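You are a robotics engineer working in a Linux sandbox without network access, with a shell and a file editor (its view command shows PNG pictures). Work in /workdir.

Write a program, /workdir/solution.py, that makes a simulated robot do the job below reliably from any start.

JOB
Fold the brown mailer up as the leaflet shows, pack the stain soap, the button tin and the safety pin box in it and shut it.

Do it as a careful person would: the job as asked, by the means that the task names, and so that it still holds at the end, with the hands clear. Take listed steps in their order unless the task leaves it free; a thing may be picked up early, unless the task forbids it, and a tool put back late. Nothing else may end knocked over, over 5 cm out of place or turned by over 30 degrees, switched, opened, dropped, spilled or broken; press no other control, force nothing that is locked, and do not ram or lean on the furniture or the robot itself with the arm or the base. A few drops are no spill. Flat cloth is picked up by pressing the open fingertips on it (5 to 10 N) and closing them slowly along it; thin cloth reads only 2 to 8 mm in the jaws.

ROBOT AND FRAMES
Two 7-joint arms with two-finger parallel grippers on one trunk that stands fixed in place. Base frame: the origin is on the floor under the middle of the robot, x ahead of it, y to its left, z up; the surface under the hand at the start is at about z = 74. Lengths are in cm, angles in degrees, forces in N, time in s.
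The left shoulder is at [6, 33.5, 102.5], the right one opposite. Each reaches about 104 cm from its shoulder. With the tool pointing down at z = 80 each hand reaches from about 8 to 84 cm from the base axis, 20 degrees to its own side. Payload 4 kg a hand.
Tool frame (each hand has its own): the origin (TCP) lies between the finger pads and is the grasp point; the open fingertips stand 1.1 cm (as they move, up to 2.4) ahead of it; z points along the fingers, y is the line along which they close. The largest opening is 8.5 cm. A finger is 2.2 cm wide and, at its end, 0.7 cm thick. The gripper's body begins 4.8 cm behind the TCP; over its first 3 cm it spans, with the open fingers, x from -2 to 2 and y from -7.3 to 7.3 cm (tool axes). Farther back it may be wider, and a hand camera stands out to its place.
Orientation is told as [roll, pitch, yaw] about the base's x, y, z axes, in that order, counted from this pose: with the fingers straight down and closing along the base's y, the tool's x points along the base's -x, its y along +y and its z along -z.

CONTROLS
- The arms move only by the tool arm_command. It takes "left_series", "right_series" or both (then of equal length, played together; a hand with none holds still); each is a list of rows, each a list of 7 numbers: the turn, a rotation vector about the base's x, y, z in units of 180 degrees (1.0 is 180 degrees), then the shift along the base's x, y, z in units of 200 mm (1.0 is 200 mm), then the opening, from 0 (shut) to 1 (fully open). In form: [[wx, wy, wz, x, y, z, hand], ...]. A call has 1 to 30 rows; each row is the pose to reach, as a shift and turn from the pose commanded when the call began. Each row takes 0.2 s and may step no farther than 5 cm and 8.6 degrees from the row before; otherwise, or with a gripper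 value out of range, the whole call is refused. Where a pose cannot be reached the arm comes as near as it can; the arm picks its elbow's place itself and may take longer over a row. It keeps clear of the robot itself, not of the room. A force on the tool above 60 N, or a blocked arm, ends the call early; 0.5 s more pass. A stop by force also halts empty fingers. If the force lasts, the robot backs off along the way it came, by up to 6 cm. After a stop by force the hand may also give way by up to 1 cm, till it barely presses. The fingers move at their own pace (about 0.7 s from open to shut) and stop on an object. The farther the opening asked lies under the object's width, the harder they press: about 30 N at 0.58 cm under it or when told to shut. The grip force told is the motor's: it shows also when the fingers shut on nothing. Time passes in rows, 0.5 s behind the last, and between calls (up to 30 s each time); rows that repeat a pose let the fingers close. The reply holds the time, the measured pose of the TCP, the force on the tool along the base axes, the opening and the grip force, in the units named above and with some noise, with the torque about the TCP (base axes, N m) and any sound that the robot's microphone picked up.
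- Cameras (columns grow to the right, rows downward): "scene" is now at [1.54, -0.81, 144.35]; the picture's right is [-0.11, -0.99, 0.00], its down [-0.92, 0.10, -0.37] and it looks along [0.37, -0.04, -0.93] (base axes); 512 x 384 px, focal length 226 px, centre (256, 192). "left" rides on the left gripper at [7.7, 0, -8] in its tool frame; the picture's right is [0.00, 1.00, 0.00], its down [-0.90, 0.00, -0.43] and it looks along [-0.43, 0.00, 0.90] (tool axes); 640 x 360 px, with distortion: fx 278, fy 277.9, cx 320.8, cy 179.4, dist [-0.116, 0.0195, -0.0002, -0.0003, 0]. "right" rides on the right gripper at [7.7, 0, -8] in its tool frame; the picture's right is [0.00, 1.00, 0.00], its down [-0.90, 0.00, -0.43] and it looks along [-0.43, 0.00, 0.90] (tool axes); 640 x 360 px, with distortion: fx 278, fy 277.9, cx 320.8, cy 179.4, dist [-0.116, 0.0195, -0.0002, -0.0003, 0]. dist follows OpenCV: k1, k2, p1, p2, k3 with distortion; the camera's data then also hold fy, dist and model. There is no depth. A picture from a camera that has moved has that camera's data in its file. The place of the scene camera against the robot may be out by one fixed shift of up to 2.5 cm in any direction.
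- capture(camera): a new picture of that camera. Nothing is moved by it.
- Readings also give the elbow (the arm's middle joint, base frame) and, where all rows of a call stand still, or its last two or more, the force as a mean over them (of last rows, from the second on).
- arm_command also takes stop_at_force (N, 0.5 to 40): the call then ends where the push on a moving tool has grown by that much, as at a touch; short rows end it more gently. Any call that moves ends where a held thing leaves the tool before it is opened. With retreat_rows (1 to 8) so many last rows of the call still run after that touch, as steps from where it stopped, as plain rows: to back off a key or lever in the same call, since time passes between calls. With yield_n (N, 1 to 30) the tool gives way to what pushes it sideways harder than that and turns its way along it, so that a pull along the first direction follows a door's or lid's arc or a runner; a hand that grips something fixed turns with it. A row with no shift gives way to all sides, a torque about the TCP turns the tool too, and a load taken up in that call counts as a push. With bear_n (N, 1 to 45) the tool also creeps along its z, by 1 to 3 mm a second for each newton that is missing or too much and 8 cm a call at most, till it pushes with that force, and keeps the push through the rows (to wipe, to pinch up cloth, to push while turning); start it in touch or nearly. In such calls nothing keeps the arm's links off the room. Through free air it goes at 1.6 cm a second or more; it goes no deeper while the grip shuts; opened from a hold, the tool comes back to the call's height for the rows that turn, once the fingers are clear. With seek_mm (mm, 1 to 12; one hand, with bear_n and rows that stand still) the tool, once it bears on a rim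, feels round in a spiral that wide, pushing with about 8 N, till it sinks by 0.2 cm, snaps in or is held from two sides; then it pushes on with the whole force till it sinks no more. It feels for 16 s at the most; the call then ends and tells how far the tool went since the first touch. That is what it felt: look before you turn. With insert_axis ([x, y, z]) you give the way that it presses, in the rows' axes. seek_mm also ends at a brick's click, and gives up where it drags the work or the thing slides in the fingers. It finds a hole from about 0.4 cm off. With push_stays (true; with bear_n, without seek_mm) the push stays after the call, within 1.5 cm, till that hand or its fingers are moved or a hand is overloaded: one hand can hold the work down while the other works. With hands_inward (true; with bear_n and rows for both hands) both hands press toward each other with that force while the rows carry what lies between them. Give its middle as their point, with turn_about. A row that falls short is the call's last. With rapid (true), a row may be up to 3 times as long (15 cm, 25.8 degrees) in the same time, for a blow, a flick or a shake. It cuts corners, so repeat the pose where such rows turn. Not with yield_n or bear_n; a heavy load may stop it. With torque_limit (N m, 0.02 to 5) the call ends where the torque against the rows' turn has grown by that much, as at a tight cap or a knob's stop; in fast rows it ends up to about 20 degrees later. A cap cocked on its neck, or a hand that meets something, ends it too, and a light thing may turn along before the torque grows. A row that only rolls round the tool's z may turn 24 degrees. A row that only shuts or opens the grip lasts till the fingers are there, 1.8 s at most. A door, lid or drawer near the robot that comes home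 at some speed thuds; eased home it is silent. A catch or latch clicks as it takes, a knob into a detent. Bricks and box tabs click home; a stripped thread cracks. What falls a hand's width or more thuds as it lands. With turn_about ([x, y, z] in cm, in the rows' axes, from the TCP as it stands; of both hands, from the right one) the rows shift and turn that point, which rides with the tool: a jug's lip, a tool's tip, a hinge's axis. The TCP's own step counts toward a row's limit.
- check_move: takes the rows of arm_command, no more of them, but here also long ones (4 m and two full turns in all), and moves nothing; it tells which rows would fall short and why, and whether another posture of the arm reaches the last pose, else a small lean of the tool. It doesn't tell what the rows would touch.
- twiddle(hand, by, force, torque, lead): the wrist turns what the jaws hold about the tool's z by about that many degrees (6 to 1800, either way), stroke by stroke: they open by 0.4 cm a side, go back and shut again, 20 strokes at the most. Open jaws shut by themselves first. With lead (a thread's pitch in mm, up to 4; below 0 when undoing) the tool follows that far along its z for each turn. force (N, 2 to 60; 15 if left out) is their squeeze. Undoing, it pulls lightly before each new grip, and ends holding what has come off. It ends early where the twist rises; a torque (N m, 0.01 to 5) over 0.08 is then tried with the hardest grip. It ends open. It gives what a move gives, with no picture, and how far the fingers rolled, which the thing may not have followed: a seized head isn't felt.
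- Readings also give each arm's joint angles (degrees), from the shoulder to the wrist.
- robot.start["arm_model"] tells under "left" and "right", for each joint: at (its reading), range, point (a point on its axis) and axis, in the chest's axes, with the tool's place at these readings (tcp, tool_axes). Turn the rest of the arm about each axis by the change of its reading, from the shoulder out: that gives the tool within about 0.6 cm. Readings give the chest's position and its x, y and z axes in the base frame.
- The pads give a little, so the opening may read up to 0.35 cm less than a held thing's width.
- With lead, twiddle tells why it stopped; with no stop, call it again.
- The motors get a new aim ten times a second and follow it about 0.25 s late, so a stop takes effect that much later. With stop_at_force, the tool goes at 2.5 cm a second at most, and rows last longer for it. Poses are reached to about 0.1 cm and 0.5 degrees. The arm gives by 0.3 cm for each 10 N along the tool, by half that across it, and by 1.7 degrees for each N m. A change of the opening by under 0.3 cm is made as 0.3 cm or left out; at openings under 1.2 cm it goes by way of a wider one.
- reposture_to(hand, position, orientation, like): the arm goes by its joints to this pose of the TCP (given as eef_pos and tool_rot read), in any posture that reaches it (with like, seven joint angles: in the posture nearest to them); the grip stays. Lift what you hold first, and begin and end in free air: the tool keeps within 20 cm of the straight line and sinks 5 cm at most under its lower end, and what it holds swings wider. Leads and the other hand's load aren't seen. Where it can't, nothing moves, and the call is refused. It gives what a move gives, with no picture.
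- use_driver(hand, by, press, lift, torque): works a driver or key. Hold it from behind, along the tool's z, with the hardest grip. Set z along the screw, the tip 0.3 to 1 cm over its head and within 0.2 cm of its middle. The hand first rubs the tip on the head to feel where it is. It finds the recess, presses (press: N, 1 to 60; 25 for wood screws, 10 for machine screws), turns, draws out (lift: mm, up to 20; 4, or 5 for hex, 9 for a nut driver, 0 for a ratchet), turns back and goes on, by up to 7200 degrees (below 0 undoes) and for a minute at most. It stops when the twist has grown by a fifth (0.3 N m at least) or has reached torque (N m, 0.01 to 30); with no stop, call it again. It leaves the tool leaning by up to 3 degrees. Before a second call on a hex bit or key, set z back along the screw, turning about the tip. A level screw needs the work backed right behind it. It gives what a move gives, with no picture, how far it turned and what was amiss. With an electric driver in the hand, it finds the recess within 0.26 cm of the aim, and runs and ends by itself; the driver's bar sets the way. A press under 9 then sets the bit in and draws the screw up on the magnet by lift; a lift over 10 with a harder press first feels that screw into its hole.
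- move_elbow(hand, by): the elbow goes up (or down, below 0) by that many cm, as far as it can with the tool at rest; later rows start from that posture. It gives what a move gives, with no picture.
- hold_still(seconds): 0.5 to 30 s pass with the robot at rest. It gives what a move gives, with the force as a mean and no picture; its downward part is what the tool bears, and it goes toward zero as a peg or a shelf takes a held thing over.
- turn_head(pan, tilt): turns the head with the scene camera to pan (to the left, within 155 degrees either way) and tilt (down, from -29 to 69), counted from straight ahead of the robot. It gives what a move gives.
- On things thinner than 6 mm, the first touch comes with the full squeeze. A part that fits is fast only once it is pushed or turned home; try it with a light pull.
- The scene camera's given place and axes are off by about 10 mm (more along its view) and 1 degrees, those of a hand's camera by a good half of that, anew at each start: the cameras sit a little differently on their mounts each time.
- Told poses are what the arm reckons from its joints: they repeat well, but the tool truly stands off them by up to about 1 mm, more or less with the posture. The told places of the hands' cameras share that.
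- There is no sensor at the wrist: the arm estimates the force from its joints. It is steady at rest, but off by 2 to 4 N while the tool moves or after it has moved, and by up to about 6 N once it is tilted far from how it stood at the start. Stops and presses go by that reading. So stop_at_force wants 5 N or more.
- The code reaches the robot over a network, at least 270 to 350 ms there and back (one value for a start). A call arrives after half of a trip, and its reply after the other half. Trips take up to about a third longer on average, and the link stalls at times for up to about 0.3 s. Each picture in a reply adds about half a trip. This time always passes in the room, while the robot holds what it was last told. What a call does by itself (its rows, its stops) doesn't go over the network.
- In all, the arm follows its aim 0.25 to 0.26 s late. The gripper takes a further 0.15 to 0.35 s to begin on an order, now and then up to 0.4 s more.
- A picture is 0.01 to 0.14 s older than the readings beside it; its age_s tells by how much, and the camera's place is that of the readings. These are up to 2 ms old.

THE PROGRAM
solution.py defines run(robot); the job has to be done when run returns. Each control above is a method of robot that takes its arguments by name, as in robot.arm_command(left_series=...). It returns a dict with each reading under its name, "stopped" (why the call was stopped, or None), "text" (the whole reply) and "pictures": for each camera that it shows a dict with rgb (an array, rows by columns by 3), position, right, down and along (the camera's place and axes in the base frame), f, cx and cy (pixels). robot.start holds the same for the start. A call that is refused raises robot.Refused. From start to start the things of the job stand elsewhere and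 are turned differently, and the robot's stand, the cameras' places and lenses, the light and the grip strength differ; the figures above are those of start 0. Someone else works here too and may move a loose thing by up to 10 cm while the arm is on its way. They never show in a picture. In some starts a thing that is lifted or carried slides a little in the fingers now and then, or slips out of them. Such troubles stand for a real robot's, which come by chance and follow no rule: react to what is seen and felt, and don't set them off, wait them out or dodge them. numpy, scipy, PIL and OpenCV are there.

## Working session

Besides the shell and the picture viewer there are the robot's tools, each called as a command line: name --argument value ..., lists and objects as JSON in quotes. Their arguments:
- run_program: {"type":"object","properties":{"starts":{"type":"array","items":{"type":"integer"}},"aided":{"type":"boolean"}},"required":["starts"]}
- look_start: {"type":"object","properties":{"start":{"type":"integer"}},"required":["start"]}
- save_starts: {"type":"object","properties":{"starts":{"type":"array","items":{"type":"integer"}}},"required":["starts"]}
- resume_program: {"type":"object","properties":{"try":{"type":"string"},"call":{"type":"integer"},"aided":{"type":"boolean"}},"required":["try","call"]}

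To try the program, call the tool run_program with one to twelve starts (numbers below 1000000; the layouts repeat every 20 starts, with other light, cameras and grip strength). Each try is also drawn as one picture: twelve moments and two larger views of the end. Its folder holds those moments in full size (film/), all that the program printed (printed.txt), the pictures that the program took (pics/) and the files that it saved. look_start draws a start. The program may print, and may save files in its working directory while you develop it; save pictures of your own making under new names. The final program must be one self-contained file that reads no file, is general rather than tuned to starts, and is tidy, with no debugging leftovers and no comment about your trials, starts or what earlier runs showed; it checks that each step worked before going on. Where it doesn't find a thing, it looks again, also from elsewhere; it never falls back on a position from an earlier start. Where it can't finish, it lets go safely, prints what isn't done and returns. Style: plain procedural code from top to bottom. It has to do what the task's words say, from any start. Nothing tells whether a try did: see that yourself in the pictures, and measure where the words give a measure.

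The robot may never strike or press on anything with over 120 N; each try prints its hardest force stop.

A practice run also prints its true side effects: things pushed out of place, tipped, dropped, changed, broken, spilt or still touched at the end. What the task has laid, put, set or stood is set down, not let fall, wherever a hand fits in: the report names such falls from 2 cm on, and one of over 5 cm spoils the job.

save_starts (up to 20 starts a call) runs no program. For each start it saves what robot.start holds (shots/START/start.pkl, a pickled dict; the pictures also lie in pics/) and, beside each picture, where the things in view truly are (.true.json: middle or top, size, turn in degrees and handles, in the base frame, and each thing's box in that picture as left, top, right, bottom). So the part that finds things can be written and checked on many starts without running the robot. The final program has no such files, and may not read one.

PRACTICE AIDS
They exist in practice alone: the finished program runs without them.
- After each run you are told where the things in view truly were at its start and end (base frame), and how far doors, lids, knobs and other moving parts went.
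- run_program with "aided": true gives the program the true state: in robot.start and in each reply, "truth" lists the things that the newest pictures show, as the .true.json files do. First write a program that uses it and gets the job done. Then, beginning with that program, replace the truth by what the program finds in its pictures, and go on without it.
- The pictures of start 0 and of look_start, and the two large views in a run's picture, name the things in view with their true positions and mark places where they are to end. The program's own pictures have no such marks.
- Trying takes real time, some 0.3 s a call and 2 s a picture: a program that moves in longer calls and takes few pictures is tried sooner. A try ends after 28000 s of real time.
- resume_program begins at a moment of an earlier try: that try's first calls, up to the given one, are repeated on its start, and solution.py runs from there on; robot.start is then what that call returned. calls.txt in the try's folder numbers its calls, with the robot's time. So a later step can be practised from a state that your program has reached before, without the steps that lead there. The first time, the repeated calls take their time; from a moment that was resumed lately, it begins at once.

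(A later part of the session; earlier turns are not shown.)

View /workdir/runs/090_start98/film.png

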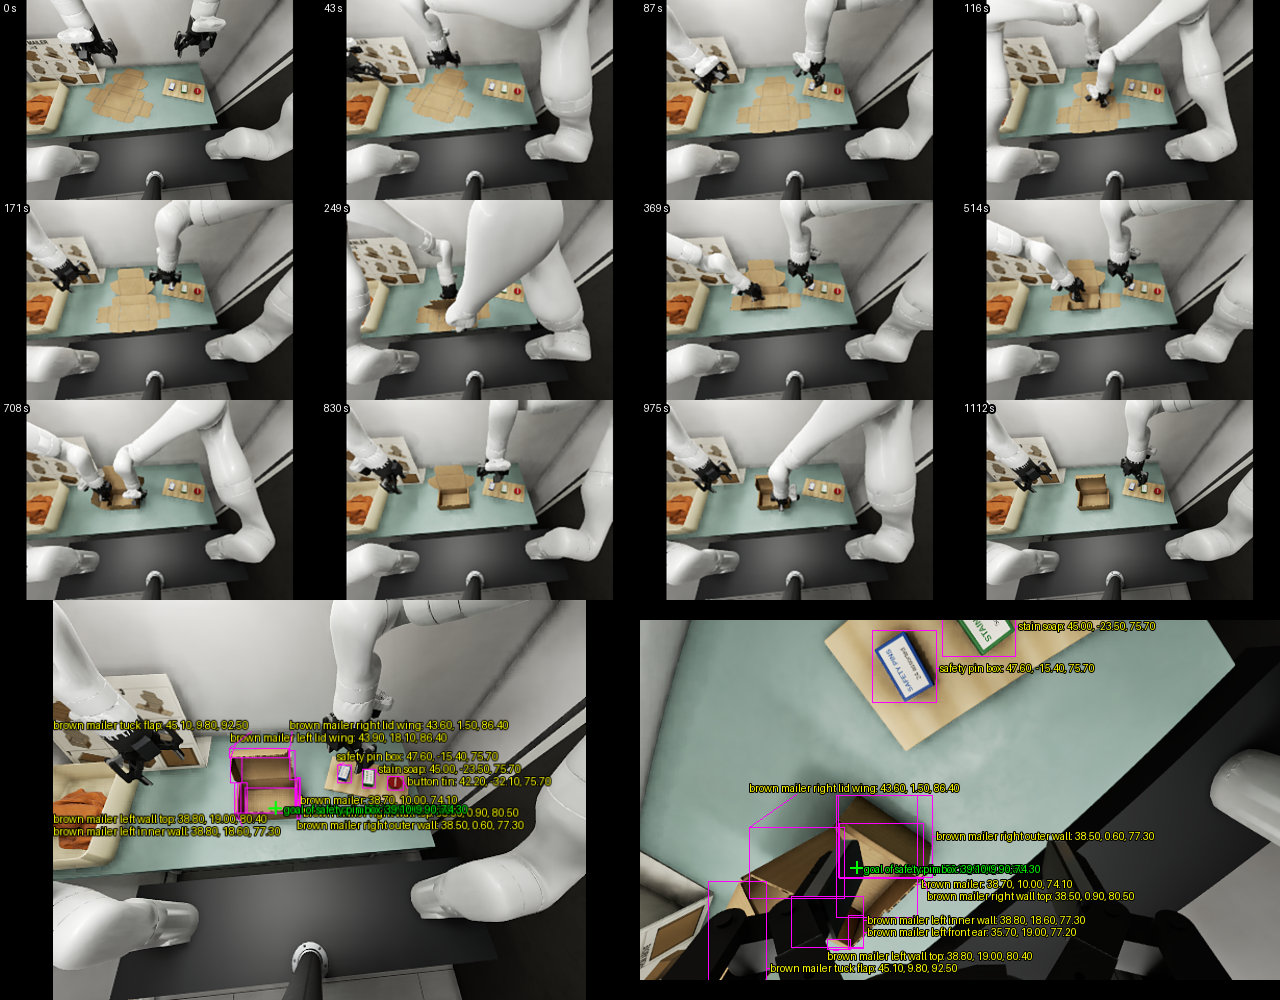

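```bash
cd /workdir; cat src/b_see.py; cat src/e_run.py
```

```text
# ---------------------------------------------------------------- seeing

VIEW_SIZE = (800, 450)


def outline_samples(outline):
    """Points along a panel's outline, and the outline's direction at each."""
    corners = np.array(outline, float)
    points, directions = [], []
    for a, b in zip(corners, np.roll(corners, -1, axis=0)):
        count = int(round(np.linalg.norm(b - a) / .7))
        points += [vec(*(a + (b - a) * (k + .5) / count), 0) for k in range(count)]
        directions += [vec(*unit(b - a), 0)] * count
    return np.array(points), np.array(directions)


SAMPLES = {name: outline_samples(panel[3]) for name, panel in PANELS.items()}


def prepare(picture, side):
    """A view without lens distortion or colour cast; its tone is 1 on card, -1 on the table, 0 if dark."""
    lens = np.array([[picture['f'], 0, picture['cx'] - .5], [0, picture['fy'], picture['cy'] - .5], [0, 0, 1]])
    pinhole = np.array([[picture['f'], 0, VIEW_SIZE[0] / 2], [0, picture['f'], VIEW_SIZE[1] / 2], [0, 0, 1]])
    maps = cv2.initUndistortRectifyMap(lens, np.array(picture['dist']), None, pinhole, VIEW_SIZE, cv2.CV_32FC1)
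    rgb = cv2.GaussianBlur(cv2.remap(picture['rgb'].astype(np.float32), *maps, cv2.INTER_LINEAR), (0, 0), .8) + 1
    tint = np.log(rgb / rgb[..., 1:2])
    lit = rgb.max(axis=2) > 50
    if ('cast', side) not in now:
        table = lit & (tint[..., 0] < -.07) & (rgb[..., 1] > 80)
        if table.sum() > 10000:
            now['cast', side] = np.median(tint[table], axis=0) - vec(-.165, 0, -.03)
    tint = (tint - now.get(('cast', side), 0)).astype(np.float32)
    return {'side': side, 'f': picture['f'], 'eye': np.array(picture['position']), 'tint': tint, 'rgb': rgb,
            'axes': np.column_stack([picture['right'], picture['down'], picture['along']]),
            'tone': np.clip(tint[..., 0] / .1, -1, 1) * lit}


def take_view(side):
    return prepare(now['robot'].capture(camera=NAME[side])['pictures'][NAME[side]], side)


def camera(view, state):
    """The camera's place, axes and focal length, with the corrections to its mount."""
    mount = vec(*(state['mount', view['side'], k] for k in range(7)))
    axes = view['axes'] @ cv2.Rodrigues(np.radians(mount[3:6]))[0]
    return view['eye'] + view['axes'] @ mount[:3], axes, view['f'] * (1 + mount[6] / 100)


def project(view, state, points):
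    eye, axes, focal = camera(view, state)
    local = (points - eye) @ axes
    return local[..., :2] / np.maximum(local[..., 2:], 1) * focal + np.array(VIEW_SIZE) / 2


def sample(image, pixels):
    grid = pixels.astype(np.float32).reshape(-1, pixels.shape[-2], 2)
    return cv2.remap(image, grid, None, cv2.INTER_LINEAR).reshape(pixels.shape[:-1])


def world_frames(state):
    axes, origin = turn([0, 0, 1], state['yaw']), vec(state['x'], state['y'], TABLE)
    return {name: (axes @ rotation, axes @ shift + origin) for name, (rotation, shift) in panel_frames(state).items()}


def outline_points(state):
    """All outline samples in the base frame: on the underside, on the top side, and a step further along."""
    parts = []
    for name, (rotation, shift) in world_frames(state).items():
        points, directions = SAMPLES[name]
        parts.append(np.stack([points, points + vec(0, 0, CARD), points + .1 * directions]) @ rotation.T + shift)
    return np.concatenate(parts, axis=1)


def silhouette(view, state):
    mask = np.zeros(VIEW_SIZE[::-1], np.uint8)
    for name, (rotation, shift) in world_frames(state).items():
        for z in (0, CARD):
            corners = np.array([(u, v, z) for u, v in PANELS[name][3]]) @ rotation.T + shift
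            cv2.fillPoly(mask, [np.round(project(view, state, corners) * 8).astype(np.int32)], 1, shift=3)
    return mask


def match_outline(view, state, window):
    """Pairs the model's silhouette with card-to-table edges up to window pixels from it.

    Returns the paired samples with their normals and aims, and the number of samples that the
    picture contradicts.
    """
    under, over, along = project(view, state, outline_points(state))
    normal = (along - under)[:, ::-1] * (1, -1)
    normal /= np.linalg.norm(normal, axis=1, keepdims=True) + 1e-9
    mask = silhouette(view, state).astype(np.float32)
    middle = (under + over) / 2
    ahead, behind = sample(mask, middle + 3.5 * normal), sample(mask, middle - 3.5 * normal)
    normal *= np.sign(behind - ahead)[:, None]
    face = (((over - under) * normal).sum(axis=1) > 0).astype(int)
    pixels = np.where(face[:, None], over, under)
    steps = np.arange(-window - 3, window + 4)
    profile = sample(view['tone'], pixels[:, None] + steps[:, None] * normal[:, None])
    drop = profile[:, :-6] - profile[:, 6:]
    best = np.argmax(drop - .3 * abs(steps[3:-3]) / window, axis=1)
    on_rim = abs(behind - ahead) > .9
    paired = np.flatnonzero(on_rim & (drop[np.arange(len(best)), best] > 1.4))
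    crossing = profile[paired[:, None], best[paired, None] + np.arange(7)]
    card = (crossing - crossing[:, -1:]) / (crossing[:, :1] - crossing[:, -1:])
    distance = steps[best[paired]] + card.sum(axis=1) - .5
    aims = (pixels[paired] * normal[paired]).sum(axis=1) + distance
    wrong = on_rim & ((profile[:, 0] < -.6) | (profile[:, window + 3:].min(axis=1) > .6))
    return (face[paired], paired), normal[paired], aims, wrong.sum()


def fit(views, spread):
    """Refines the entries of the model named in spread, which tells how far each may be off.

    Returns the new model and the share of its visible outline that the views bear out.
    """
    names = list(spread)
    prior, width = vec(*(model[name] for name in names)), vec(*spread.values())
    values = prior.copy()

    def misfit(trial, matches):
        state = {**model, **dict(zip(names, trial))}
        points = outline_points(state)
        return np.concatenate([(project(view, state, points[index]) * normal).sum(axis=1) - aims
                               for view, (index, normal, aims, _) in zip(views, matches)])

    for window in (18, 12, 8, 5, 3, 3):
        matches = [match_outline(view, {**model, **dict(zip(names, values))}, window) for view in views]
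        errors = misfit(values, matches)
        slopes = np.column_stack([(misfit(values + step, matches) - errors) / .01 for step in .01 * np.eye(len(names))])
        change = np.zeros(len(names))
        for _ in range(4):
            weighted = slopes.T * .3 / (1 + ((errors + slopes @ change) / (window / 4)) ** 2)
            change = -np.linalg.solve(weighted @ slopes + np.diag(width ** -2),
                                      weighted @ errors + (values - prior) / width ** 2)
        values += change
    good, bad = (abs(errors) < 2.5).sum(), sum(match[3] for match in matches)
    return {**model, **dict(zip(names, values))}, good / (good + bad + 8)


def search_place(views, distance, angle):
    """Tries the mailer at all places within this distance and turn, and keeps the one most on card."""
    points = []
    for name, (rotation, shift) in panel_frames(model).items():
        rim = SAMPLES[name][0]
        points += list((.85 * rim[::4] + .15 * rim.mean(axis=0)) @ rotation.T + shift)
    steps = np.arange(-distance, distance + .1, 1.3)
    places = box_origin() + np.array([(x, y, 0) for x in steps for y in steps])
    scores = {}
    for yaw in model['yaw'] + np.arange(-angle, angle + .1, 4):
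        cloud = places[:, None] + np.array(points) @ turn([0, 0, 1], yaw).T
        score = sum(sample(view['tone'], project(view, model, cloud)).sum(axis=1) for view in views)
        scores[(*places[score.argmax(), :2], yaw)] = score.max()
    model.update(zip(('x', 'y', 'yaw'), max(scores, key=scores.get)))


def search_folds(views, names):
    """Tries each of these creases at all angles, and keeps the one whose silhouette covers the card best."""
    gains = [np.where(view['tone'] == 0, 0, view['tone'] - .3).astype(np.float32) for view in views]

    def score(name, angle):
        state = {**model, name: angle}
        covered = sum(cv2.sumElems(gain * silhouette(view, state))[0] for view, gain in zip(views, gains))
        return covered - 3 * abs(angle - model[name])

    for name in names * min(len(names), 2):
        model[name] = max(range(-6, 100, 6), key=lambda angle: score(name, angle))


def locate(views, enough=.75):
    """Updates the mailer's place and folds from these views. The creases in work may stand at any angle."""
    believed, unsure = {**model, **now['locked']}, list(now['creases'])
    loose = [name for name in PANELS if (believed[name] or name in unsure) and name not in now['locked']]
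    spread = {'x': 2, 'y': 2, 'yaw': 5, **dict.fromkeys(loose, 5)}
    best, most = believed, 0
    for search in (False, True):
        model.update(believed)
        if search:
            search_place(views, 14, 32)
        for _ in range(2):
            search_folds(views, unsure)
            state, share = fit(views, spread)
            model.update(state)
            if share > most:
                best, most = state, share
            if share > .93:
                break
        if most > .88:
            break
    model.update(best if most > enough else believed)
    return most > enough


def look():
    """Finds the mailer from the rest poses, or else from further out."""
    if locate([take_view(LEFT), take_view(RIGHT)]):
        return
    for u, v, yaw in ((-8, 19, 180), (-4, 20, 90)):
        move({side: [at(u, v * side, 27, lean(0, 0, yaw * side), 1)] for side in NAME})
        found = locate([take_view(LEFT), take_view(RIGHT)])
        rest(LEFT, RIGHT)
        if found:
            return
    raise Stuck('the mailer is not to be seen')


# ---------------------------------------------------------------- the first survey

MAP_X, MAP_Y = np.arange(5, 95, .5), np.arange(-70, 90, .5)


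def park_pose(side):
    return [vec(42, 13 + 33 * side, TABLE + 24), compose(0, 0, 180 * side), 1]


def unwind():
    """Parks the hands, each rolling the way that takes its last joint away from the end of its range."""
    paths = {}
    for side in NAME:
        way = side * np.sign(reading(side, 'joint angles')[6])
        positions = np.linspace(now[side][0], park_pose(side)[0], 13)
        paths[side] = [[position, compose(0, 0, 15 * k * way), 1] for k, position in enumerate(positions)]
    move(paths)
    for side in NAME:
        swing_elbow(side, 5)


def find_blank(views):
    """Finds the flat blank anywhere in front of the robot."""
    mounts = {('mount', side, k): .5 for side in NAME for k in range(6)}
    for shift in (0, 15, 2):
        model.update(x=40, y=15, yaw=0)
        if shift:
            move({side: [[vec(46, shift + 22 * side, TABLE + 27), compose(0, 0, 180), 1]] for side in NAME})
            views = [take_view(LEFT), take_view(RIGHT)]
        search_place(views, 26, 60)
        state, share = fit(views, {'x': 3, 'y': 3, 'yaw': 5, **mounts})
        if share > .75:
            model.update(state)
            return
    raise Stuck('the mailer is not to be seen')


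def calibrate():
    """Looks at the blank from all round, to learn how the cameras sit on the hands. Returns the views."""
    views = []
    for side in NAME:
        move({hand: [park_pose(hand)] for hand in NAME})
        for x, y, z, to_x, to_y, yaw in ((-3, 0, 24, 0, 0, 15), (3, 0, 14, 0, 15, 90),
                                         (10, 2, 23, -8, 0, 180), (2, 8, 17, 0, 12, 255)):
            position = vec(38 + x, np.clip(model['y'], 10, 16 + 4 * side) + y * side, TABLE + z)
            go(side, [[position, compose(-to_y * side, to_x, yaw * side), 1]])
            views.append(take_view(side))
    mounts = {('mount', side, k): .7 if k < 6 else .3 for side in NAME for k in range(7)}
    state, _ = fit(views, {'x': 3, 'y': 3, 'yaw': 5, **mounts})
    model.update(state)
    if min(fit([view], {'x': .01})[1] for view in views) < .75:
        return None
    return views


def map_table(views):
    """Notes the table's front edge and how far each place on it is from the things that stand there."""
    grid = np.stack([*np.meshgrid(MAP_X, MAP_Y, indexing='ij'), np.full((len(MAP_X), len(MAP_Y)), TABLE)], axis=2)
    table, card = np.zeros(grid.shape[:2], bool), np.zeros(grid.shape[:2], np.uint8)
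    for view in views:
        table |= sample(view['tone'], project(view, model, grid)) < -.8
    table = cv2.morphologyEx(table.astype(np.uint8), cv2.MORPH_OPEN, np.ones((3, 3)))
    now['edge'] = MAP_X[np.argmax(table.sum(axis=1) > 30)] - .25
    for name, (rotation, shift) in world_frames(model).items():
        corners = np.array([(u, v, 0) for u, v in PANELS[name][3]]) @ rotation.T + shift
        cv2.fillPoly(card, [np.round(map_cells(corners)).astype(np.int32)], 1)
    free = cv2.morphologyEx(table | card, cv2.MORPH_CLOSE, np.ones((5, 5)))
    free[MAP_X < now['edge'] + 1] = 1
    now['room'] = (cv2.distanceTransform(free, cv2.DIST_L2, 5) - cv2.distanceTransform(1 - free, cv2.DIST_L2, 5)) / 2


def map_cells(points):
    return (points[..., 1::-1] - (MAP_Y[0], MAP_X[0])) * 2


def survey():
    """Finds the blank, calibrates the hand cameras on it and maps the table."""
    views = [prepare(now['robot'].start['pictures'][NAME[side]], side) for side in NAME]
    unwind()
    for _ in range(3):
        model.update({('mount', side, k): 0 for side in NAME for k in range(7)})
        find_blank(views)
        views = calibrate()
        move({side: [park_pose(side)] for side in NAME})
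        if views:
            map_table(views)
            rest(LEFT, RIGHT)
            return
        views = [take_view(LEFT), take_view(RIGHT)]
    raise Stuck('the cameras do not agree on where the mailer is')


def best_place(x, beside):
    """The y that leaves most room for the mailer, squared up at x, and for hands at the v's beside it."""
    shape = outline_points({**model, 'x': x, 'y': 0, 'yaw': 0})[0]
    shape = np.vstack([shape[shape[:, 2] < TABLE + 8], [(x, v, TABLE) for v in beside]])
    options = np.arange(-10, 45, .5)
    room = sample(now['room'], map_cells(shape + options[:, None, None] * vec(0, 1, 0))).min(axis=1)
    return options[np.argmax(np.minimum(room, 2.5) - .02 * abs(options - 10))]


def best_way(start, goal):
    """Places from start to goal that keep the mailer clearest of the other things on the table."""
    def clearance(way):
        shapes = [outline_points({**model, 'x': x, 'y': y, 'yaw': yaw})[0] for x, y, yaw in way]
        lows = [shape[None, shape[:, 2] < TABLE + 8] for shape in shapes]
        return sum(min(2, sample(now['room'], map_cells(low)).min()) for low in lows)

    shares = (.5, .5, .5), (1, .5, 0), (1, 0, 0), (1, 1, 0), (0, 1, 0), (0, 0, 1), (0, 1, 1)
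    return max((through([start, start + (goal - start) * share, goal], 6) for share in shares), key=clearance)


# ---------------------------------------------------------------- the job

def let_go():
    """Opens the fingers a little and draws both hands back and up, out of the work."""
    if now['task'].startswith('packing') and reading(RIGHT, 'gripper_width') > 3 and now[RIGHT][2] == 0:
        with suppress(Stuck):
            set_down()
    for side in NAME:
        eased = [*measured(side), min(1, float(reading(side, 'gripper_width')) / STROKE + .2)]
        with suppress(Stuck):
            go(side, [eased] * 4 + [drawn_back(eased, 6 * (fingertip(side)[2] < 18))], speed=2)
        with suppress(Stuck):
            go(side, [raised(now[side], max(0, 20 - fingertip(side)[2]))])


def attempt(task, step, *arguments):
    """Runs a step until its own check passes."""
    now.update(task=task, creases=(), clicks=0)
    for _ in range(4):
        try:
            if step(*arguments):
                return
        except Stuck as trouble:
            print(f'{task}: {trouble}')
            let_go()
            rest(LEFT, RIGHT)
            look()
    raise Stuck('it failed four times')


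def begin(robot):
    now.clear()
    now.update(robot=robot, reply=robot.start, task='finding the mailer', creases=(), clicks=0,
               locked={}, goods={}, gap={})
    model.clear()
    model.update(dict.fromkeys(PANELS, 0), x=40, y=15, yaw=0)
    for side in NAME:
        now[side] = [*measured(side), 1]


def steps():
    """The job in the leaflet's order: each step's name, its function and that function's arguments."""
    return [('lifting the lid', start_lid),
            ('creasing the front wall', start_front),
            ('folding the back wall', fold_back),
            ('folding the front wall', fold_front),
            ('folding the left ears', fold_ears, LEFT),
            ('folding the right ears', fold_ears, RIGHT),
            ('raising the right wall', raise_side, RIGHT),
            ('raising the left wall', raise_side, LEFT),
            ('rolling the right wall', roll_side, RIGHT),
            ('rolling the left wall', roll_side, LEFT),
            ('moving the tray', bring_tray),
            ('bending the tuck', bend_tuck),
            ('bending the right wing', bend_wing, RIGHT),
            ('bending the left wing', bend_wing, LEFT),
            ('packing the stain soap', pack, 'stain soap', .8, -2.6, RIGHT),
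            ('packing the button tin', pack, 'button tin', 1.5, 2.2, LEFT),
            ('packing the safety pin box', pack, 'safety pin box', -1.1, .3, 0),
            ('shutting the lid', shut)]


def run(robot):
    begin(robot)
    try:
        survey()
        for step in steps():
            attempt(*step)
    except (Stuck, robot.Refused) as trouble:
        let_go()
        print(f"Not done, from {now['task']} on: {trouble}")
```

```bash
cd /workdir; cat src/c_fold.py
```

```text
# ---------------------------------------------------------------- folding

def slide(x, beside):
    """Drags the mailer by both flat side flaps until it lies square at x."""
    goal = vec(x, best_place(x, beside), 0)

    def finger(side, z):
        ahead = model['x'] - 13.5 * side * sin(model['yaw'])
        return upon(0, 13.5 * side, z, lean(np.interp(ahead, [20, 30], [30, 8]), 14 * side, 90 * side))

    for _ in range(5):
        start = vec(model['x'], model['y'], model['yaw'])
        if np.all(abs(goal - start) < (1, 1.3, 4)):
            return
        lag = .15 * (goal - start) + np.clip(goal - start, (-.3, -.3, -2), (.3, .3, 2))
        way = best_way(start, goal) + [goal + lag]
        ready((90, 5), (-90, 20))
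        move({side: [finger(side, 16), finger(side, 1.3)] for side in NAME})
        move({side: [finger(side, -.45)] for side in NAME}, speed=.5)
        paths = {side: [] for side in NAME}
        for place in way:
            model.update(zip(('x', 'y', 'yaw'), place))
            for side in NAME:
                paths[side].append(finger(side, -.45))
        move(paths, speed=.9)
        move({side: [finger(side, 1.3)] for side in NAME}, speed=.6)
        move({side: [finger(side, 16)] for side in NAME})
        rest(LEFT, RIGHT)
        model.update(zip(('x', 'y', 'yaw'), goal))
        look()
    raise Stuck('the blank does not slide into place')


def slide_near():
    """Near the table's edge there is room for a hand behind the lid."""
    slide(max(now['edge'] + 10.5, 31), (0,))


def working_x():
    return min(43, now['edge'] + 20)


def slide_back():
    """Further back there is room for the hands in front of the mailer and beside it."""
    slide(working_x(), (-25.5, 36))


def feel_edge(side, rotation, crease, outward, radius):
    """Feels for the table and for a flat flap's free edge with the side of the shut fingers.

    Returns a function for poses on the edge's arc about the crease: at an angle, pressed in by bite,
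    and with the fingertips drop below the edge.
    """
    def beside(distance, z):
        return at(*(crease + outward * (distance + PAD_WIDE)), z, rotation)

    go(side, [beside(radius + .9, 14), beside(radius + .9, 1)])
    go(side, [beside(radius + .9, -.25)] * 3, speed=.4)
    floor = fingertip(side)[2] - .04
    if floor > .2:
        raise Stuck('the fingers came down on something')
    go(side, [beside(radius + .9, floor)])
    for depth in (.35, .65, .95, 1.25):
        go(side, [beside(radius - depth, floor)] * 3, speed=.4)
        edge = (fingertip(side)[:2] - crease) @ outward - PAD_WIDE
        if edge - (radius - depth) > .25:
            return lambda angle, bite, drop=0: beside(edge - radius + (radius - bite) * cos(angle),
                                                      floor + max(0, (radius - bite) * sin(angle) - drop))
    raise Stuck('the edge of the card is not felt')


def first_lift(side, arc, keys):
    """Raises a flat flap by friction on its edge, first a little and then far enough to leave a gap under it."""
    go(side, [arc(0, .3)] * 2 + [arc(angle, .3) for angle in (*range(1, 12), 11)]
       + [arc(9, .15), arc(6, 0), arc(3, -.5), arc(2, -1), arc(0, -1)])
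    go(side, [arc(0, -.3)] + [arc(*keys[0])] * 3 + [arc(*key) for key in through(keys, 9)])
    go(side, [arc(20, .3), arc(10, 0), arc(6, -.8), arc(0, -.8)], speed=1)


def hold_behind_front():
    """Holds the floor down with the right hand leaning out of the way of the back wall and of the left arm."""
    press(RIGHT, -1.8, -1.5, lean(-22, -14, 32), .5, 26, 10)


def pinch(side, what):
    if not .03 < grip(side, 0) < .6:
        raise Stuck(f'the {what} is not in the fingers')


def start_lid():
    """Lifts the tuck's edge off the table, pinches it and pulls the back wall up by it, which starts that crease."""
    def clasping(back, lid, width, gap=0):
        edge = outside('tuck', {'back': back, 'lid': lid}, 28.6, 2)[0] + vec(gap, 0, 0)
        rotation = lean(np.interp(back + lid, [9, 65, 110], [12, 22, -20]), 0, 90)
        return at(*edge, rotation, width / STROKE, vec(0, -max(width, CARD) / 2, -2.2))

    now['creases'] = 'back', 'lid'
    slide_near()
    ready((60, 10), (-60, 30))
    go(LEFT, [at(24, 4, 24, lean(0, 0, 30))])
    if model['back'] + model['lid'] < 5:
        press(RIGHT, 6.5, -4, lean(5, -15, -60), .6, 22)
        arc = feel_edge(LEFT, lean(0, 0, 0), vec(11.95, -4), vec(1, 0), 16.65)
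        first_lift(LEFT, arc, [(0, .3), (10, .33), (19, .36), (29, .4)])
        move({side: [raised(now[side], 10)] for side in NAME})
        model.update(back=0, lid=9)
    hold_behind_front()
    first = max(model['back'], 0), model['lid'], STROKE
    steep = first[0], max(65 - first[0], first[1]), 3.5
    go(LEFT, [raised(clasping(*first, 1.2), 6)] * 2)
    go(LEFT, [clasping(*first, 1.2)] + [clasping(*key) for key in through([first, steep], 24)], speed=1.5)
    go(LEFT, [clasping(*steep[:2], width) for width in (2.5, 1.5, 0)])
    pinch(LEFT, 'tuck')
    go(LEFT, [clasping(*key, 0) for key in through([steep[:2], (65, 38), (36, 36)], 15)])
    grip(LEFT, 3)
    go(LEFT, [drawn_back(now[LEFT], 7)])
    rest(LEFT)
    lift_off(RIGHT, 12)
    model.update(back=32, lid=32)
    look()
    return model['back'] > 15 and model['back'] + model['lid'] > 40


def way_under_lid():
    """The fingertips come down behind the lid and slide in under it, while the wrist keeps off the room's wall."""
    keys = [(12, 16, 26, 0), (28.5, 0, 25, 0), (28.5, 0, 1, 0),
            (25, 0, 1, 10), (22, 0, 1, 16), (18, 0, 1.2, 24), (14, 0, 1.6, 32)]
    return [at(u, v, z, lean(tilt, 0, 180)) for u, v, z, tilt in keys]


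def start_front():
    """Holds the front wall flat and lifts the rest of the blank, which starts the front wall's crease."""
    def lifting(angle):
        pivot, rotation = vec(-5.65, 0, 0), turn([0, -1, 0], angle)
        point, normal = outside('back', {'back': 35}, 8.2, 0)
        return against(pivot + rotation @ (point - pivot), rotation @ normal, lean(37, 0, 180))

    now['creases'] = 'front', 'back', 'lid'
    slide_near()
    ready((180, 5), (-90, 20))
    press(RIGHT, -6.9, 0, lean(-10, -8, -90), 0, 28)
    way_in = way_under_lid()
    go(LEFT, way_in[:3])
    go(LEFT, way_in[3:] + [lifting(angle) for angle in (*range(3, 55, 3), 54)], speed=1)
    go(LEFT, [lifting(angle) for angle in range(50, 9, -8)] + way_in[:1:-1], speed=2)
    go(LEFT, way_in[1::-1])
    rest(LEFT)
    go(RIGHT, [raised(now[RIGHT], 4)], speed=.5)
    lift_off(RIGHT, 12)
    model['front'] = 22
    look()
    return model['front'] > 12


def fold_back():
    """Pushes the back wall far over and holds it there, so that it springs back to nearly upright."""
    def pushing(back):
        rotation = lean(np.interp(back, [60, 140], [37, 25]), 0, 180)
        return against(*outside('back', {'back': back}, 10.75, 0), rotation)

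    now['creases'] = 'back', 'lid'
    slide_near()
    ready((180, 5), (0, 15))
    hold_behind_front()
    way_in = way_under_lid()
    go(LEFT, way_in[:3])
    go(LEFT, way_in[3:], speed=1)
    go(LEFT, [pushing(back) for back in (*range(40, 147, 5), 147)])
    wait(20)
    go(LEFT, [pushing(back) for back in range(140, 55, -10)] + way_in[:1:-1], speed=2)
    go(LEFT, way_in[1::-1])
    rest(LEFT)
    lift_off(RIGHT, 12)
    model.update(back=70, lid=-12)
    look()
    return model['back'] > 57


def fold_front():
    """Gets a fingertip under the front wall's edge and pushes the wall far over."""
    v = -2

    def tool(angle):
        return lean(np.interp(angle, [45, 110], [0, -25]), 0, 0)

    def pushing(angle):
        if angle > 80:
            return against(*outside('front', {'front': angle}, -10.45, v), tool(angle))
        point = outside('front', {'front': angle}, -11.9 + np.interp(angle, [30, 60], [.5, 0]), v)[0]
        return at(*point - vec(0, 0, np.clip(point[2] - .25, 0, 1.4)), tool(angle), 0, vec(-PAD_WIDE, 0, 0))

    now['creases'] = 'front',
    slide_back()
    ready((270, 10), (0, 20))
    press(LEFT, 1.7, 2.5, lean(3, 22, 270), 0, 30)
    go(RIGHT, [at(-13.8, -17, 18, tool(0)), at(-13.8, v, 12, tool(0)), at(-13.8, v, .25, tool(0))])
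    go(RIGHT, [pushing(angle) for angle in (*range(12, 60, 3), *range(60, 141, 5), 140)], speed=1)
    wait(8)
    go(RIGHT, [pushing(angle) for angle in range(130, 59, -10)] + [at(-12, v, 12, tool(0)), at(-11, -17, 18, tool(0))])
    rest(RIGHT)
    lift_off(LEFT)
    model['front'] = 72
    look()
    return model['front'] > 55


def hold_floor(side):
    press(side, 0, .7 * side, lean(0, 12 * side, 270 * side), .75, 30, 16)


def fold_ears(side):
    """Folds in the ears of the front and back walls on one side."""
    names = now['creases'] = ('front ear', side), ('back ear', side)
    slide_back()
    ready(*(((125, -5), (-270, 15)) if side == LEFT else ((270, 10), (-125, 15))))
    hold_floor(-side)
    for end, name in zip((-1, 1), names):
        if model[name] > 40:
            continue
        rotation = lean(-5 * end, 45 * side, 125 * side)

        def pushing(angle, gap=0):
            folds = {'front': 68, 'back': 68, name: angle}
            return against(*outside(name, folds, 7.8 * end, 12.7 * side, gap), rotation)

        go(side, [at(10.5 * end, 20 * side, 10, rotation), at(10.5 * end, 18 * side, 3, rotation), pushing(0, 3)]
           + [pushing(angle) for angle in range(0, 146, 5)])
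        wait(8)
        go(side, [pushing(angle) for angle in range(135, 69, -20)]
           + [at(3 * end, 17 * side, 4, rotation), at(3 * end, 20 * side, 10, rotation)])
        model[name] = 85
    rest(side)
    lift_off(-side)
    look()
    return min(model[name] for name in names) > 40


def flap_point(side, outer, top, inner, u, distance):
    """The underside of a side flap, distance from the inner wall's crease."""
    folds = {('outer', side): outer, ('top', side): top, ('inner', side): inner}
    return outside(('inner', side), folds, u, (16.3 + distance) * side)


def raise_side(side):
    """Lifts a side flap by its edge, which creases its top, and then pushes its outer wall up from below."""
    upright, slanted = lean(0, 0, 90 * side), lean(0, 48 * side, 90 * side)
    names = ('outer', side), ('top', side), ('inner', side)

    def spot(outer, roll, distance):
        return flap_point(side, outer, roll - min(15, roll / 2), min(15, roll / 2), 0, distance)

    def on_edge(outer, roll):
        point = spot(outer, roll, 6.15)[0]
        point -= .3 * unit(point - vec(0, 9.3 * side, 0))
        return at(0, point[1] + PAD_WIDE * side, max(.15, point[2] - .8), upright)

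    def on_face(outer, roll, distance=2):
        return against(*spot(outer, roll, distance), slanted)

    now['creases'] = names[:2]
    if side == RIGHT and model['outer', side] < 8:
        slide_back()
    ready(*(((90, -4), (-270, 15)) if side == LEFT else ((270, 10), (-90, 10))))
    hold_floor(-side)
    if sum(model[name] for name in names) < 25:
        arc = feel_edge(side, upright, vec(0, 9.3 * side), vec(0, side), 13.15)
        first_lift(side, arc, [(0, .28), (10, .3), (19, .42), (28, .72)])
        rolling = through([(0, 8), (10, 20), (15, 32), (12, 55), (6, 92)], 5)
        go(side, [on_edge(0, 8)] * 2 + [on_edge(*key) for key in rolling]
           + [on_edge(2, 70), on_edge(0, 50), at(0, 23.5 * side, 4, upright)])
    else:
        go(side, [at(0, 24 * side, 14, upright), at(0, 24 * side, 4, upright)])
    go(side, [upon(0, v * side, z, lean(0, tilt * side, 90 * side)) for v, z, tilt in
              ((22.8, .6, 15), (21.2, .15, 32), (19.2, .15, 48))], speed=1.5)
    go(side, [on_face(*key) for key in through([(3, 42, 2.2), (25, 50, 2), (55, 55, 2), (88, 60, 2)], 6)]
       + [on_face(70, 55), on_face(55, 48), on_face(35, 40)]
       + [at(0, 22 * side, 10, slanted), at(0, 22 * side, 19, upright)])
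    rest(side)
    lift_off(-side)
    model.update(zip(names, (42, 40, 5)))
    look()
    return model[names[0]] > 25 and model[names[1]] + model[names[2]] > 15


def on_ears(angle, height):
    """The left fingertips on the slanted corners of both left ears, for walls that stand at this angle."""
    u = 5.65 + 5.2 * cos(angle) - 3.9 * sin(angle)
    z = .15 + 5.2 * sin(angle) + 3.9 * cos(angle) + height
    return at(0, np.interp(angle, [66, 80], [9.3, 9.0]), z, lean(0, 0, 270), 2 * (u - PAD_THICK) / STROKE)


def squeeze_ears(*angles):
    """Pulls the front and back walls upright by pressing their ears down and together."""
    for angle in angles:
        go(LEFT, [on_ears(angle, -.45)] * 4, speed=.4)


def ease_ears(*angles):
    """Lets the walls back a little. The fingers open before the hand rises, so that they keep their hold."""
    for angle in angles:
        pose = on_ears(angle, -.4)
        go(LEFT, [[None, None, pose[2]]] * 2)
        go(LEFT, [pose] * 2)


def walls_upright():
    model.update({'front': 84, 'back': 84, ('outer', RIGHT): 62})
    spread = {'x': .3, 'y': .3, 'yaw': 1, **{name: 6 for name in PANELS if model[name]}}
    seen, _ = fit([take_view(LEFT), take_view(RIGHT)], spread)
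    return min(seen['front'], seen['back']) > 81


WALL_U = {LEFT: -.5, RIGHT: 0}


def wall_tool(side, roll=0):
    """The tool's turn for pinching a side wall, its camera clear of the lid."""
    upright = compose(0, -15, 180) if side == LEFT else compose(0, 0, 0)
    return box_axes() @ turn([1, 0, 0], -side * roll) @ upright


def on_wall(side, z, width, roll=0, gap=0):
    """The fingers on either side of a side wall, the outer one gap short of where the upright wall belongs."""
    return at(WALL_U[side], (9.45 + gap - max(width, .9) / 2) * side, z, wall_tool(side, roll), width / STROKE)


def inner_finger(side, point, roll, width, offset=0):
    """The pose that puts the pad of the finger nearer the middle of the box offset short of this point."""
    position, rotation, opening = at(*point, wall_tool(side, roll), width / STROKE)
    across = rotation[:, 1] * np.sign(rotation[:, 1] @ box_axes()[:, 1] * side)
    return [position + across * (width / 2 + offset), rotation, opening]


def push_side(side, keys):
    """Pushes a raised side flap on with one fingertip."""
    go(side, [inner_finger(side, flap_point(side, outer, fold / 2, fold / 2, WALL_U[side], 4)[0], roll, 7, offset)
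              for outer, fold, roll, offset in keys], speed=1)


def roll_inner(side):
    """Rolls the inner wall over the ears."""
    def clasping(outer, fold, height):
        inside = flap_point(side, outer, fold / 2, fold / 2, WALL_U[side], 4.5)[0]
        span = outside(('outer', side), {('outer', side): outer}, WALL_U[side], (9.3 + height) * side)[0] - inside
        return inner_finger(side, inside, np.degrees(np.arctan2(-span[2], span[1] * side)), np.linalg.norm(span))

    push_side(side, [(58, 90, 32, .3), (65, 100, 30, 0)])
    for key in ((75, 108, 3.4), (86, 115, 3), (90, 128, 2.5), (90, 140, 2.2), (90, 160, 2)):
        go(side, [clasping(*key)] * 3, speed=1)
        if reading(side, 'wrist_force')[2] > 16:
            raise Stuck('the inner wall jams')


def pinch_wall(side):
    """Pinches the inner wall to the outer one, which brings its tabs over the floor's slots."""
    for z, width in ((1.1, 3.2), (1.1, 2.4), (1.25, 1.6), (1.4, .85), (1.4, 0)):
        go(side, [on_wall(side, z, width)] * 4)
    for _ in range(3):
        if reading(side, 'gripper_width') < 1.05:
            break
        go(side, [on_wall(side, 1.4, 0, roll) for roll in (6, -6, 6, 0, 0)])
    go(side, [on_wall(side, 1.4, 3.5, gap=.5)] * 5)


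def seat_wall(side):
    """Presses on a double wall's top, which clicks its tabs into the floor's slots."""
    def above(z):
        return at(-1.5, 8.9 * side, z, lean(0, 0, 270 if side == LEFT else -90))

    go(side, [on_wall(side, 9, 3.5, gap=.5), above(9)] + [above(8)] * 3)
    go(side, [above(5.75)] * 3, speed=.4)
    go(side, [above(9), at(-3, 14 * side, 20, now[side][1])])


def double_wall(side):
    """Turns a raised side flap into a double wall, while the other hand keeps the front and back walls upright."""
    if side == RIGHT:
        go(LEFT, [on_ears(66, 10), on_ears(66, 1), on_ears(66, 1)])
        squeeze_ears(66, 72, 78)
    else:
        go(RIGHT, [at(-2, -20, 18, lean(0, 0, 0), .45)] + [on_wall(RIGHT, 9, 3.8, gap=1.3)] * 3)
        go(RIGHT, [on_wall(RIGHT, 2, 3.8, gap=1.3)], speed=1)
        go(RIGHT, [on_wall(RIGHT, 2, 0)] * 5)
        go(LEFT, [at(-2, 22, 22, lean(-10, 15, 180), .8)])
    go(side, [inner_finger(side, vec(WALL_U[side], v * side, z), 45, 7, .65) for v, z in ((21, 17), (19, 9))])
    push_side(side, [(45, 55, 45, .65), (52, 75, 38, .65)])
    if side == RIGHT:
        squeeze_ears(84, 90, 95)
        ease_ears(92.3, 89.5)
        if not walls_upright():
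            raise Stuck('the fingers slipped on the ears')
    roll_inner(side)
    if side == RIGHT:
        ease_ears(87)
    pinch_wall(side)
    go(-side, [[now[-side][0] + vec(0, 0, 1), None, .35]] * 4)
    lift_off(-side, 12)


def roll_side(side):
    """Makes a side wall and locks it. One that stands but has not clicked is pinched and pressed anew."""
    now['creases'] = ('outer', side), ('top', side), ('inner', side)
    ready(*(((180, -25), (0, 15)) if side == LEFT else ((270, 10), (0, 40))))
    if side == LEFT or model['outer', side] < 80:
        double_wall(side)
    else:
        go(side, [on_wall(side, 20, 5, gap=6), on_wall(side, 9, 5, gap=.9)])
        go(side, [on_wall(side, 1.4, 5, gap=.9)], speed=1)
        pinch_wall(side)
    seat_wall(side)
    rest(side)
    wall = {('outer', side): 89.7, ('top', side): 88, ('inner', side): 92,
            ('front ear', side): 90, ('back ear', side): 90}
    model.update(wall, front=88, back=88)
    now['creases'] = ('outer', side),
    look()
    if now['clicks'] < 2 or model['outer', side] < 80:
        return False
    now['locked'].update(wall, **({'front': 89, 'back': 89} if side == LEFT else {}))
    return True


def hold_front(side):
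    """Pinches the front wall."""
    rotation = lean(0, 8 * side, 270 * side)
    go(side, [at(-5.75, 4 * side, 13, rotation, .3), at(-5.75, 4 * side, 3.2, rotation, .3)])
    pinch(side, 'front wall')


def release_front(side):
    grip(side, 2.5)
    go(side, [drawn_back(now[side], 12)])
    rest(side)


def bring_tray():
    """Slides the folded tray, by its front wall, to where both hands reach it well."""
    def in_place():
        return np.all(abs(goal - vec(model['x'], model['y'], model['yaw'])) < (2.5, 2.5, 5))

    goal = vec(working_x(), best_place(working_x(), (-14, 30)), 0)
    if not in_place():
        ready((270, 10), (-240, 10))
        hold_front(LEFT)
        model.update(zip(('x', 'y', 'yaw'), goal))
        go(LEFT, [at(-5.75, 4, 3.2, lean(0, 8, 270))], speed=1)
        release_front(LEFT)
        look()
    return in_place()


def bend_tuck():
    """Pinches the tuck from the side and rolls it over."""
    def pinching(angle, opening, out=0):
        rotation, shift = panel_frames({**model, 'tuck': angle})['tuck']
        return at(*(rotation @ vec(26.5, -5.6 - out, CARD / 2) + shift), aim([0, -1, 0], -rotation[:, 0]), opening)

    now['creases'] = 'tuck',
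    start = max(model['tuck'], 0)
    ready((270, 10), (0, 10))
    hold_front(LEFT)
    go(RIGHT, [pinching(start, .4, 16)])
    go(RIGHT, [pinching(start, .4, 10), pinching(start, .4)])
    pinch(RIGHT, 'tuck')
    go(RIGHT, [pinching(angle, 0) for angle in np.linspace(start, 142, 28)])
    pinch(RIGHT, 'tuck')
    go(RIGHT, [pinching(angle, 0) for angle in np.linspace(142, 72, 10)])
    go(RIGHT, [pinching(72, .25)] * 4 + [pinching(72, .25, 12), at(0, -22, 22, lean(0, 0, 0), .4)])
    rest(RIGHT)
    release_front(LEFT)
    model['tuck'], now['creases'] = 78, ()
    look()
    return True


def bend_wing(side):
    """Folds a wing of the lid inward, so that it will slide in along the side wall."""
    name, rotation = ('wing', side), lean(-5, 48 * side, 125 * side)

    def pushing(angle, gap=0):
        folds = {**model, 'lid': model['lid'] + np.interp(angle, [0, 25, 90, 147], [0, 12, 1, -8]), name: angle}
        return against(*outside(name, folds, 15.25, 11.6 * side, gap), rotation)

    now['creases'] = name,
    ready(*(((125, -5), (-270, 15)) if side == LEFT else ((270, 10), (-125, -5))))
    hold_front(-side)
    u = outside('lid', model, 15.25, 0)[0][0] + 3.5
    go(side, [at(u, v * side, z, rotation) for v, z in ((23, 19), (21, 17), (17, 11))]
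       + [pushing(0, 2)] + [pushing(angle) for angle in (*range(0, 148, 7), 147)])
    wait(8)
    go(side, [pushing(angle) for angle in range(140, 59, -20)]
       + [at(2, 17 * side, 11, rotation), at(2, 21 * side, 17, rotation)])
    rest(side)
    release_front(-side)
    model[name] = 82
    look()
    if model[name] < 62:
        return False
    now['locked'][name] = 88
    return True
```

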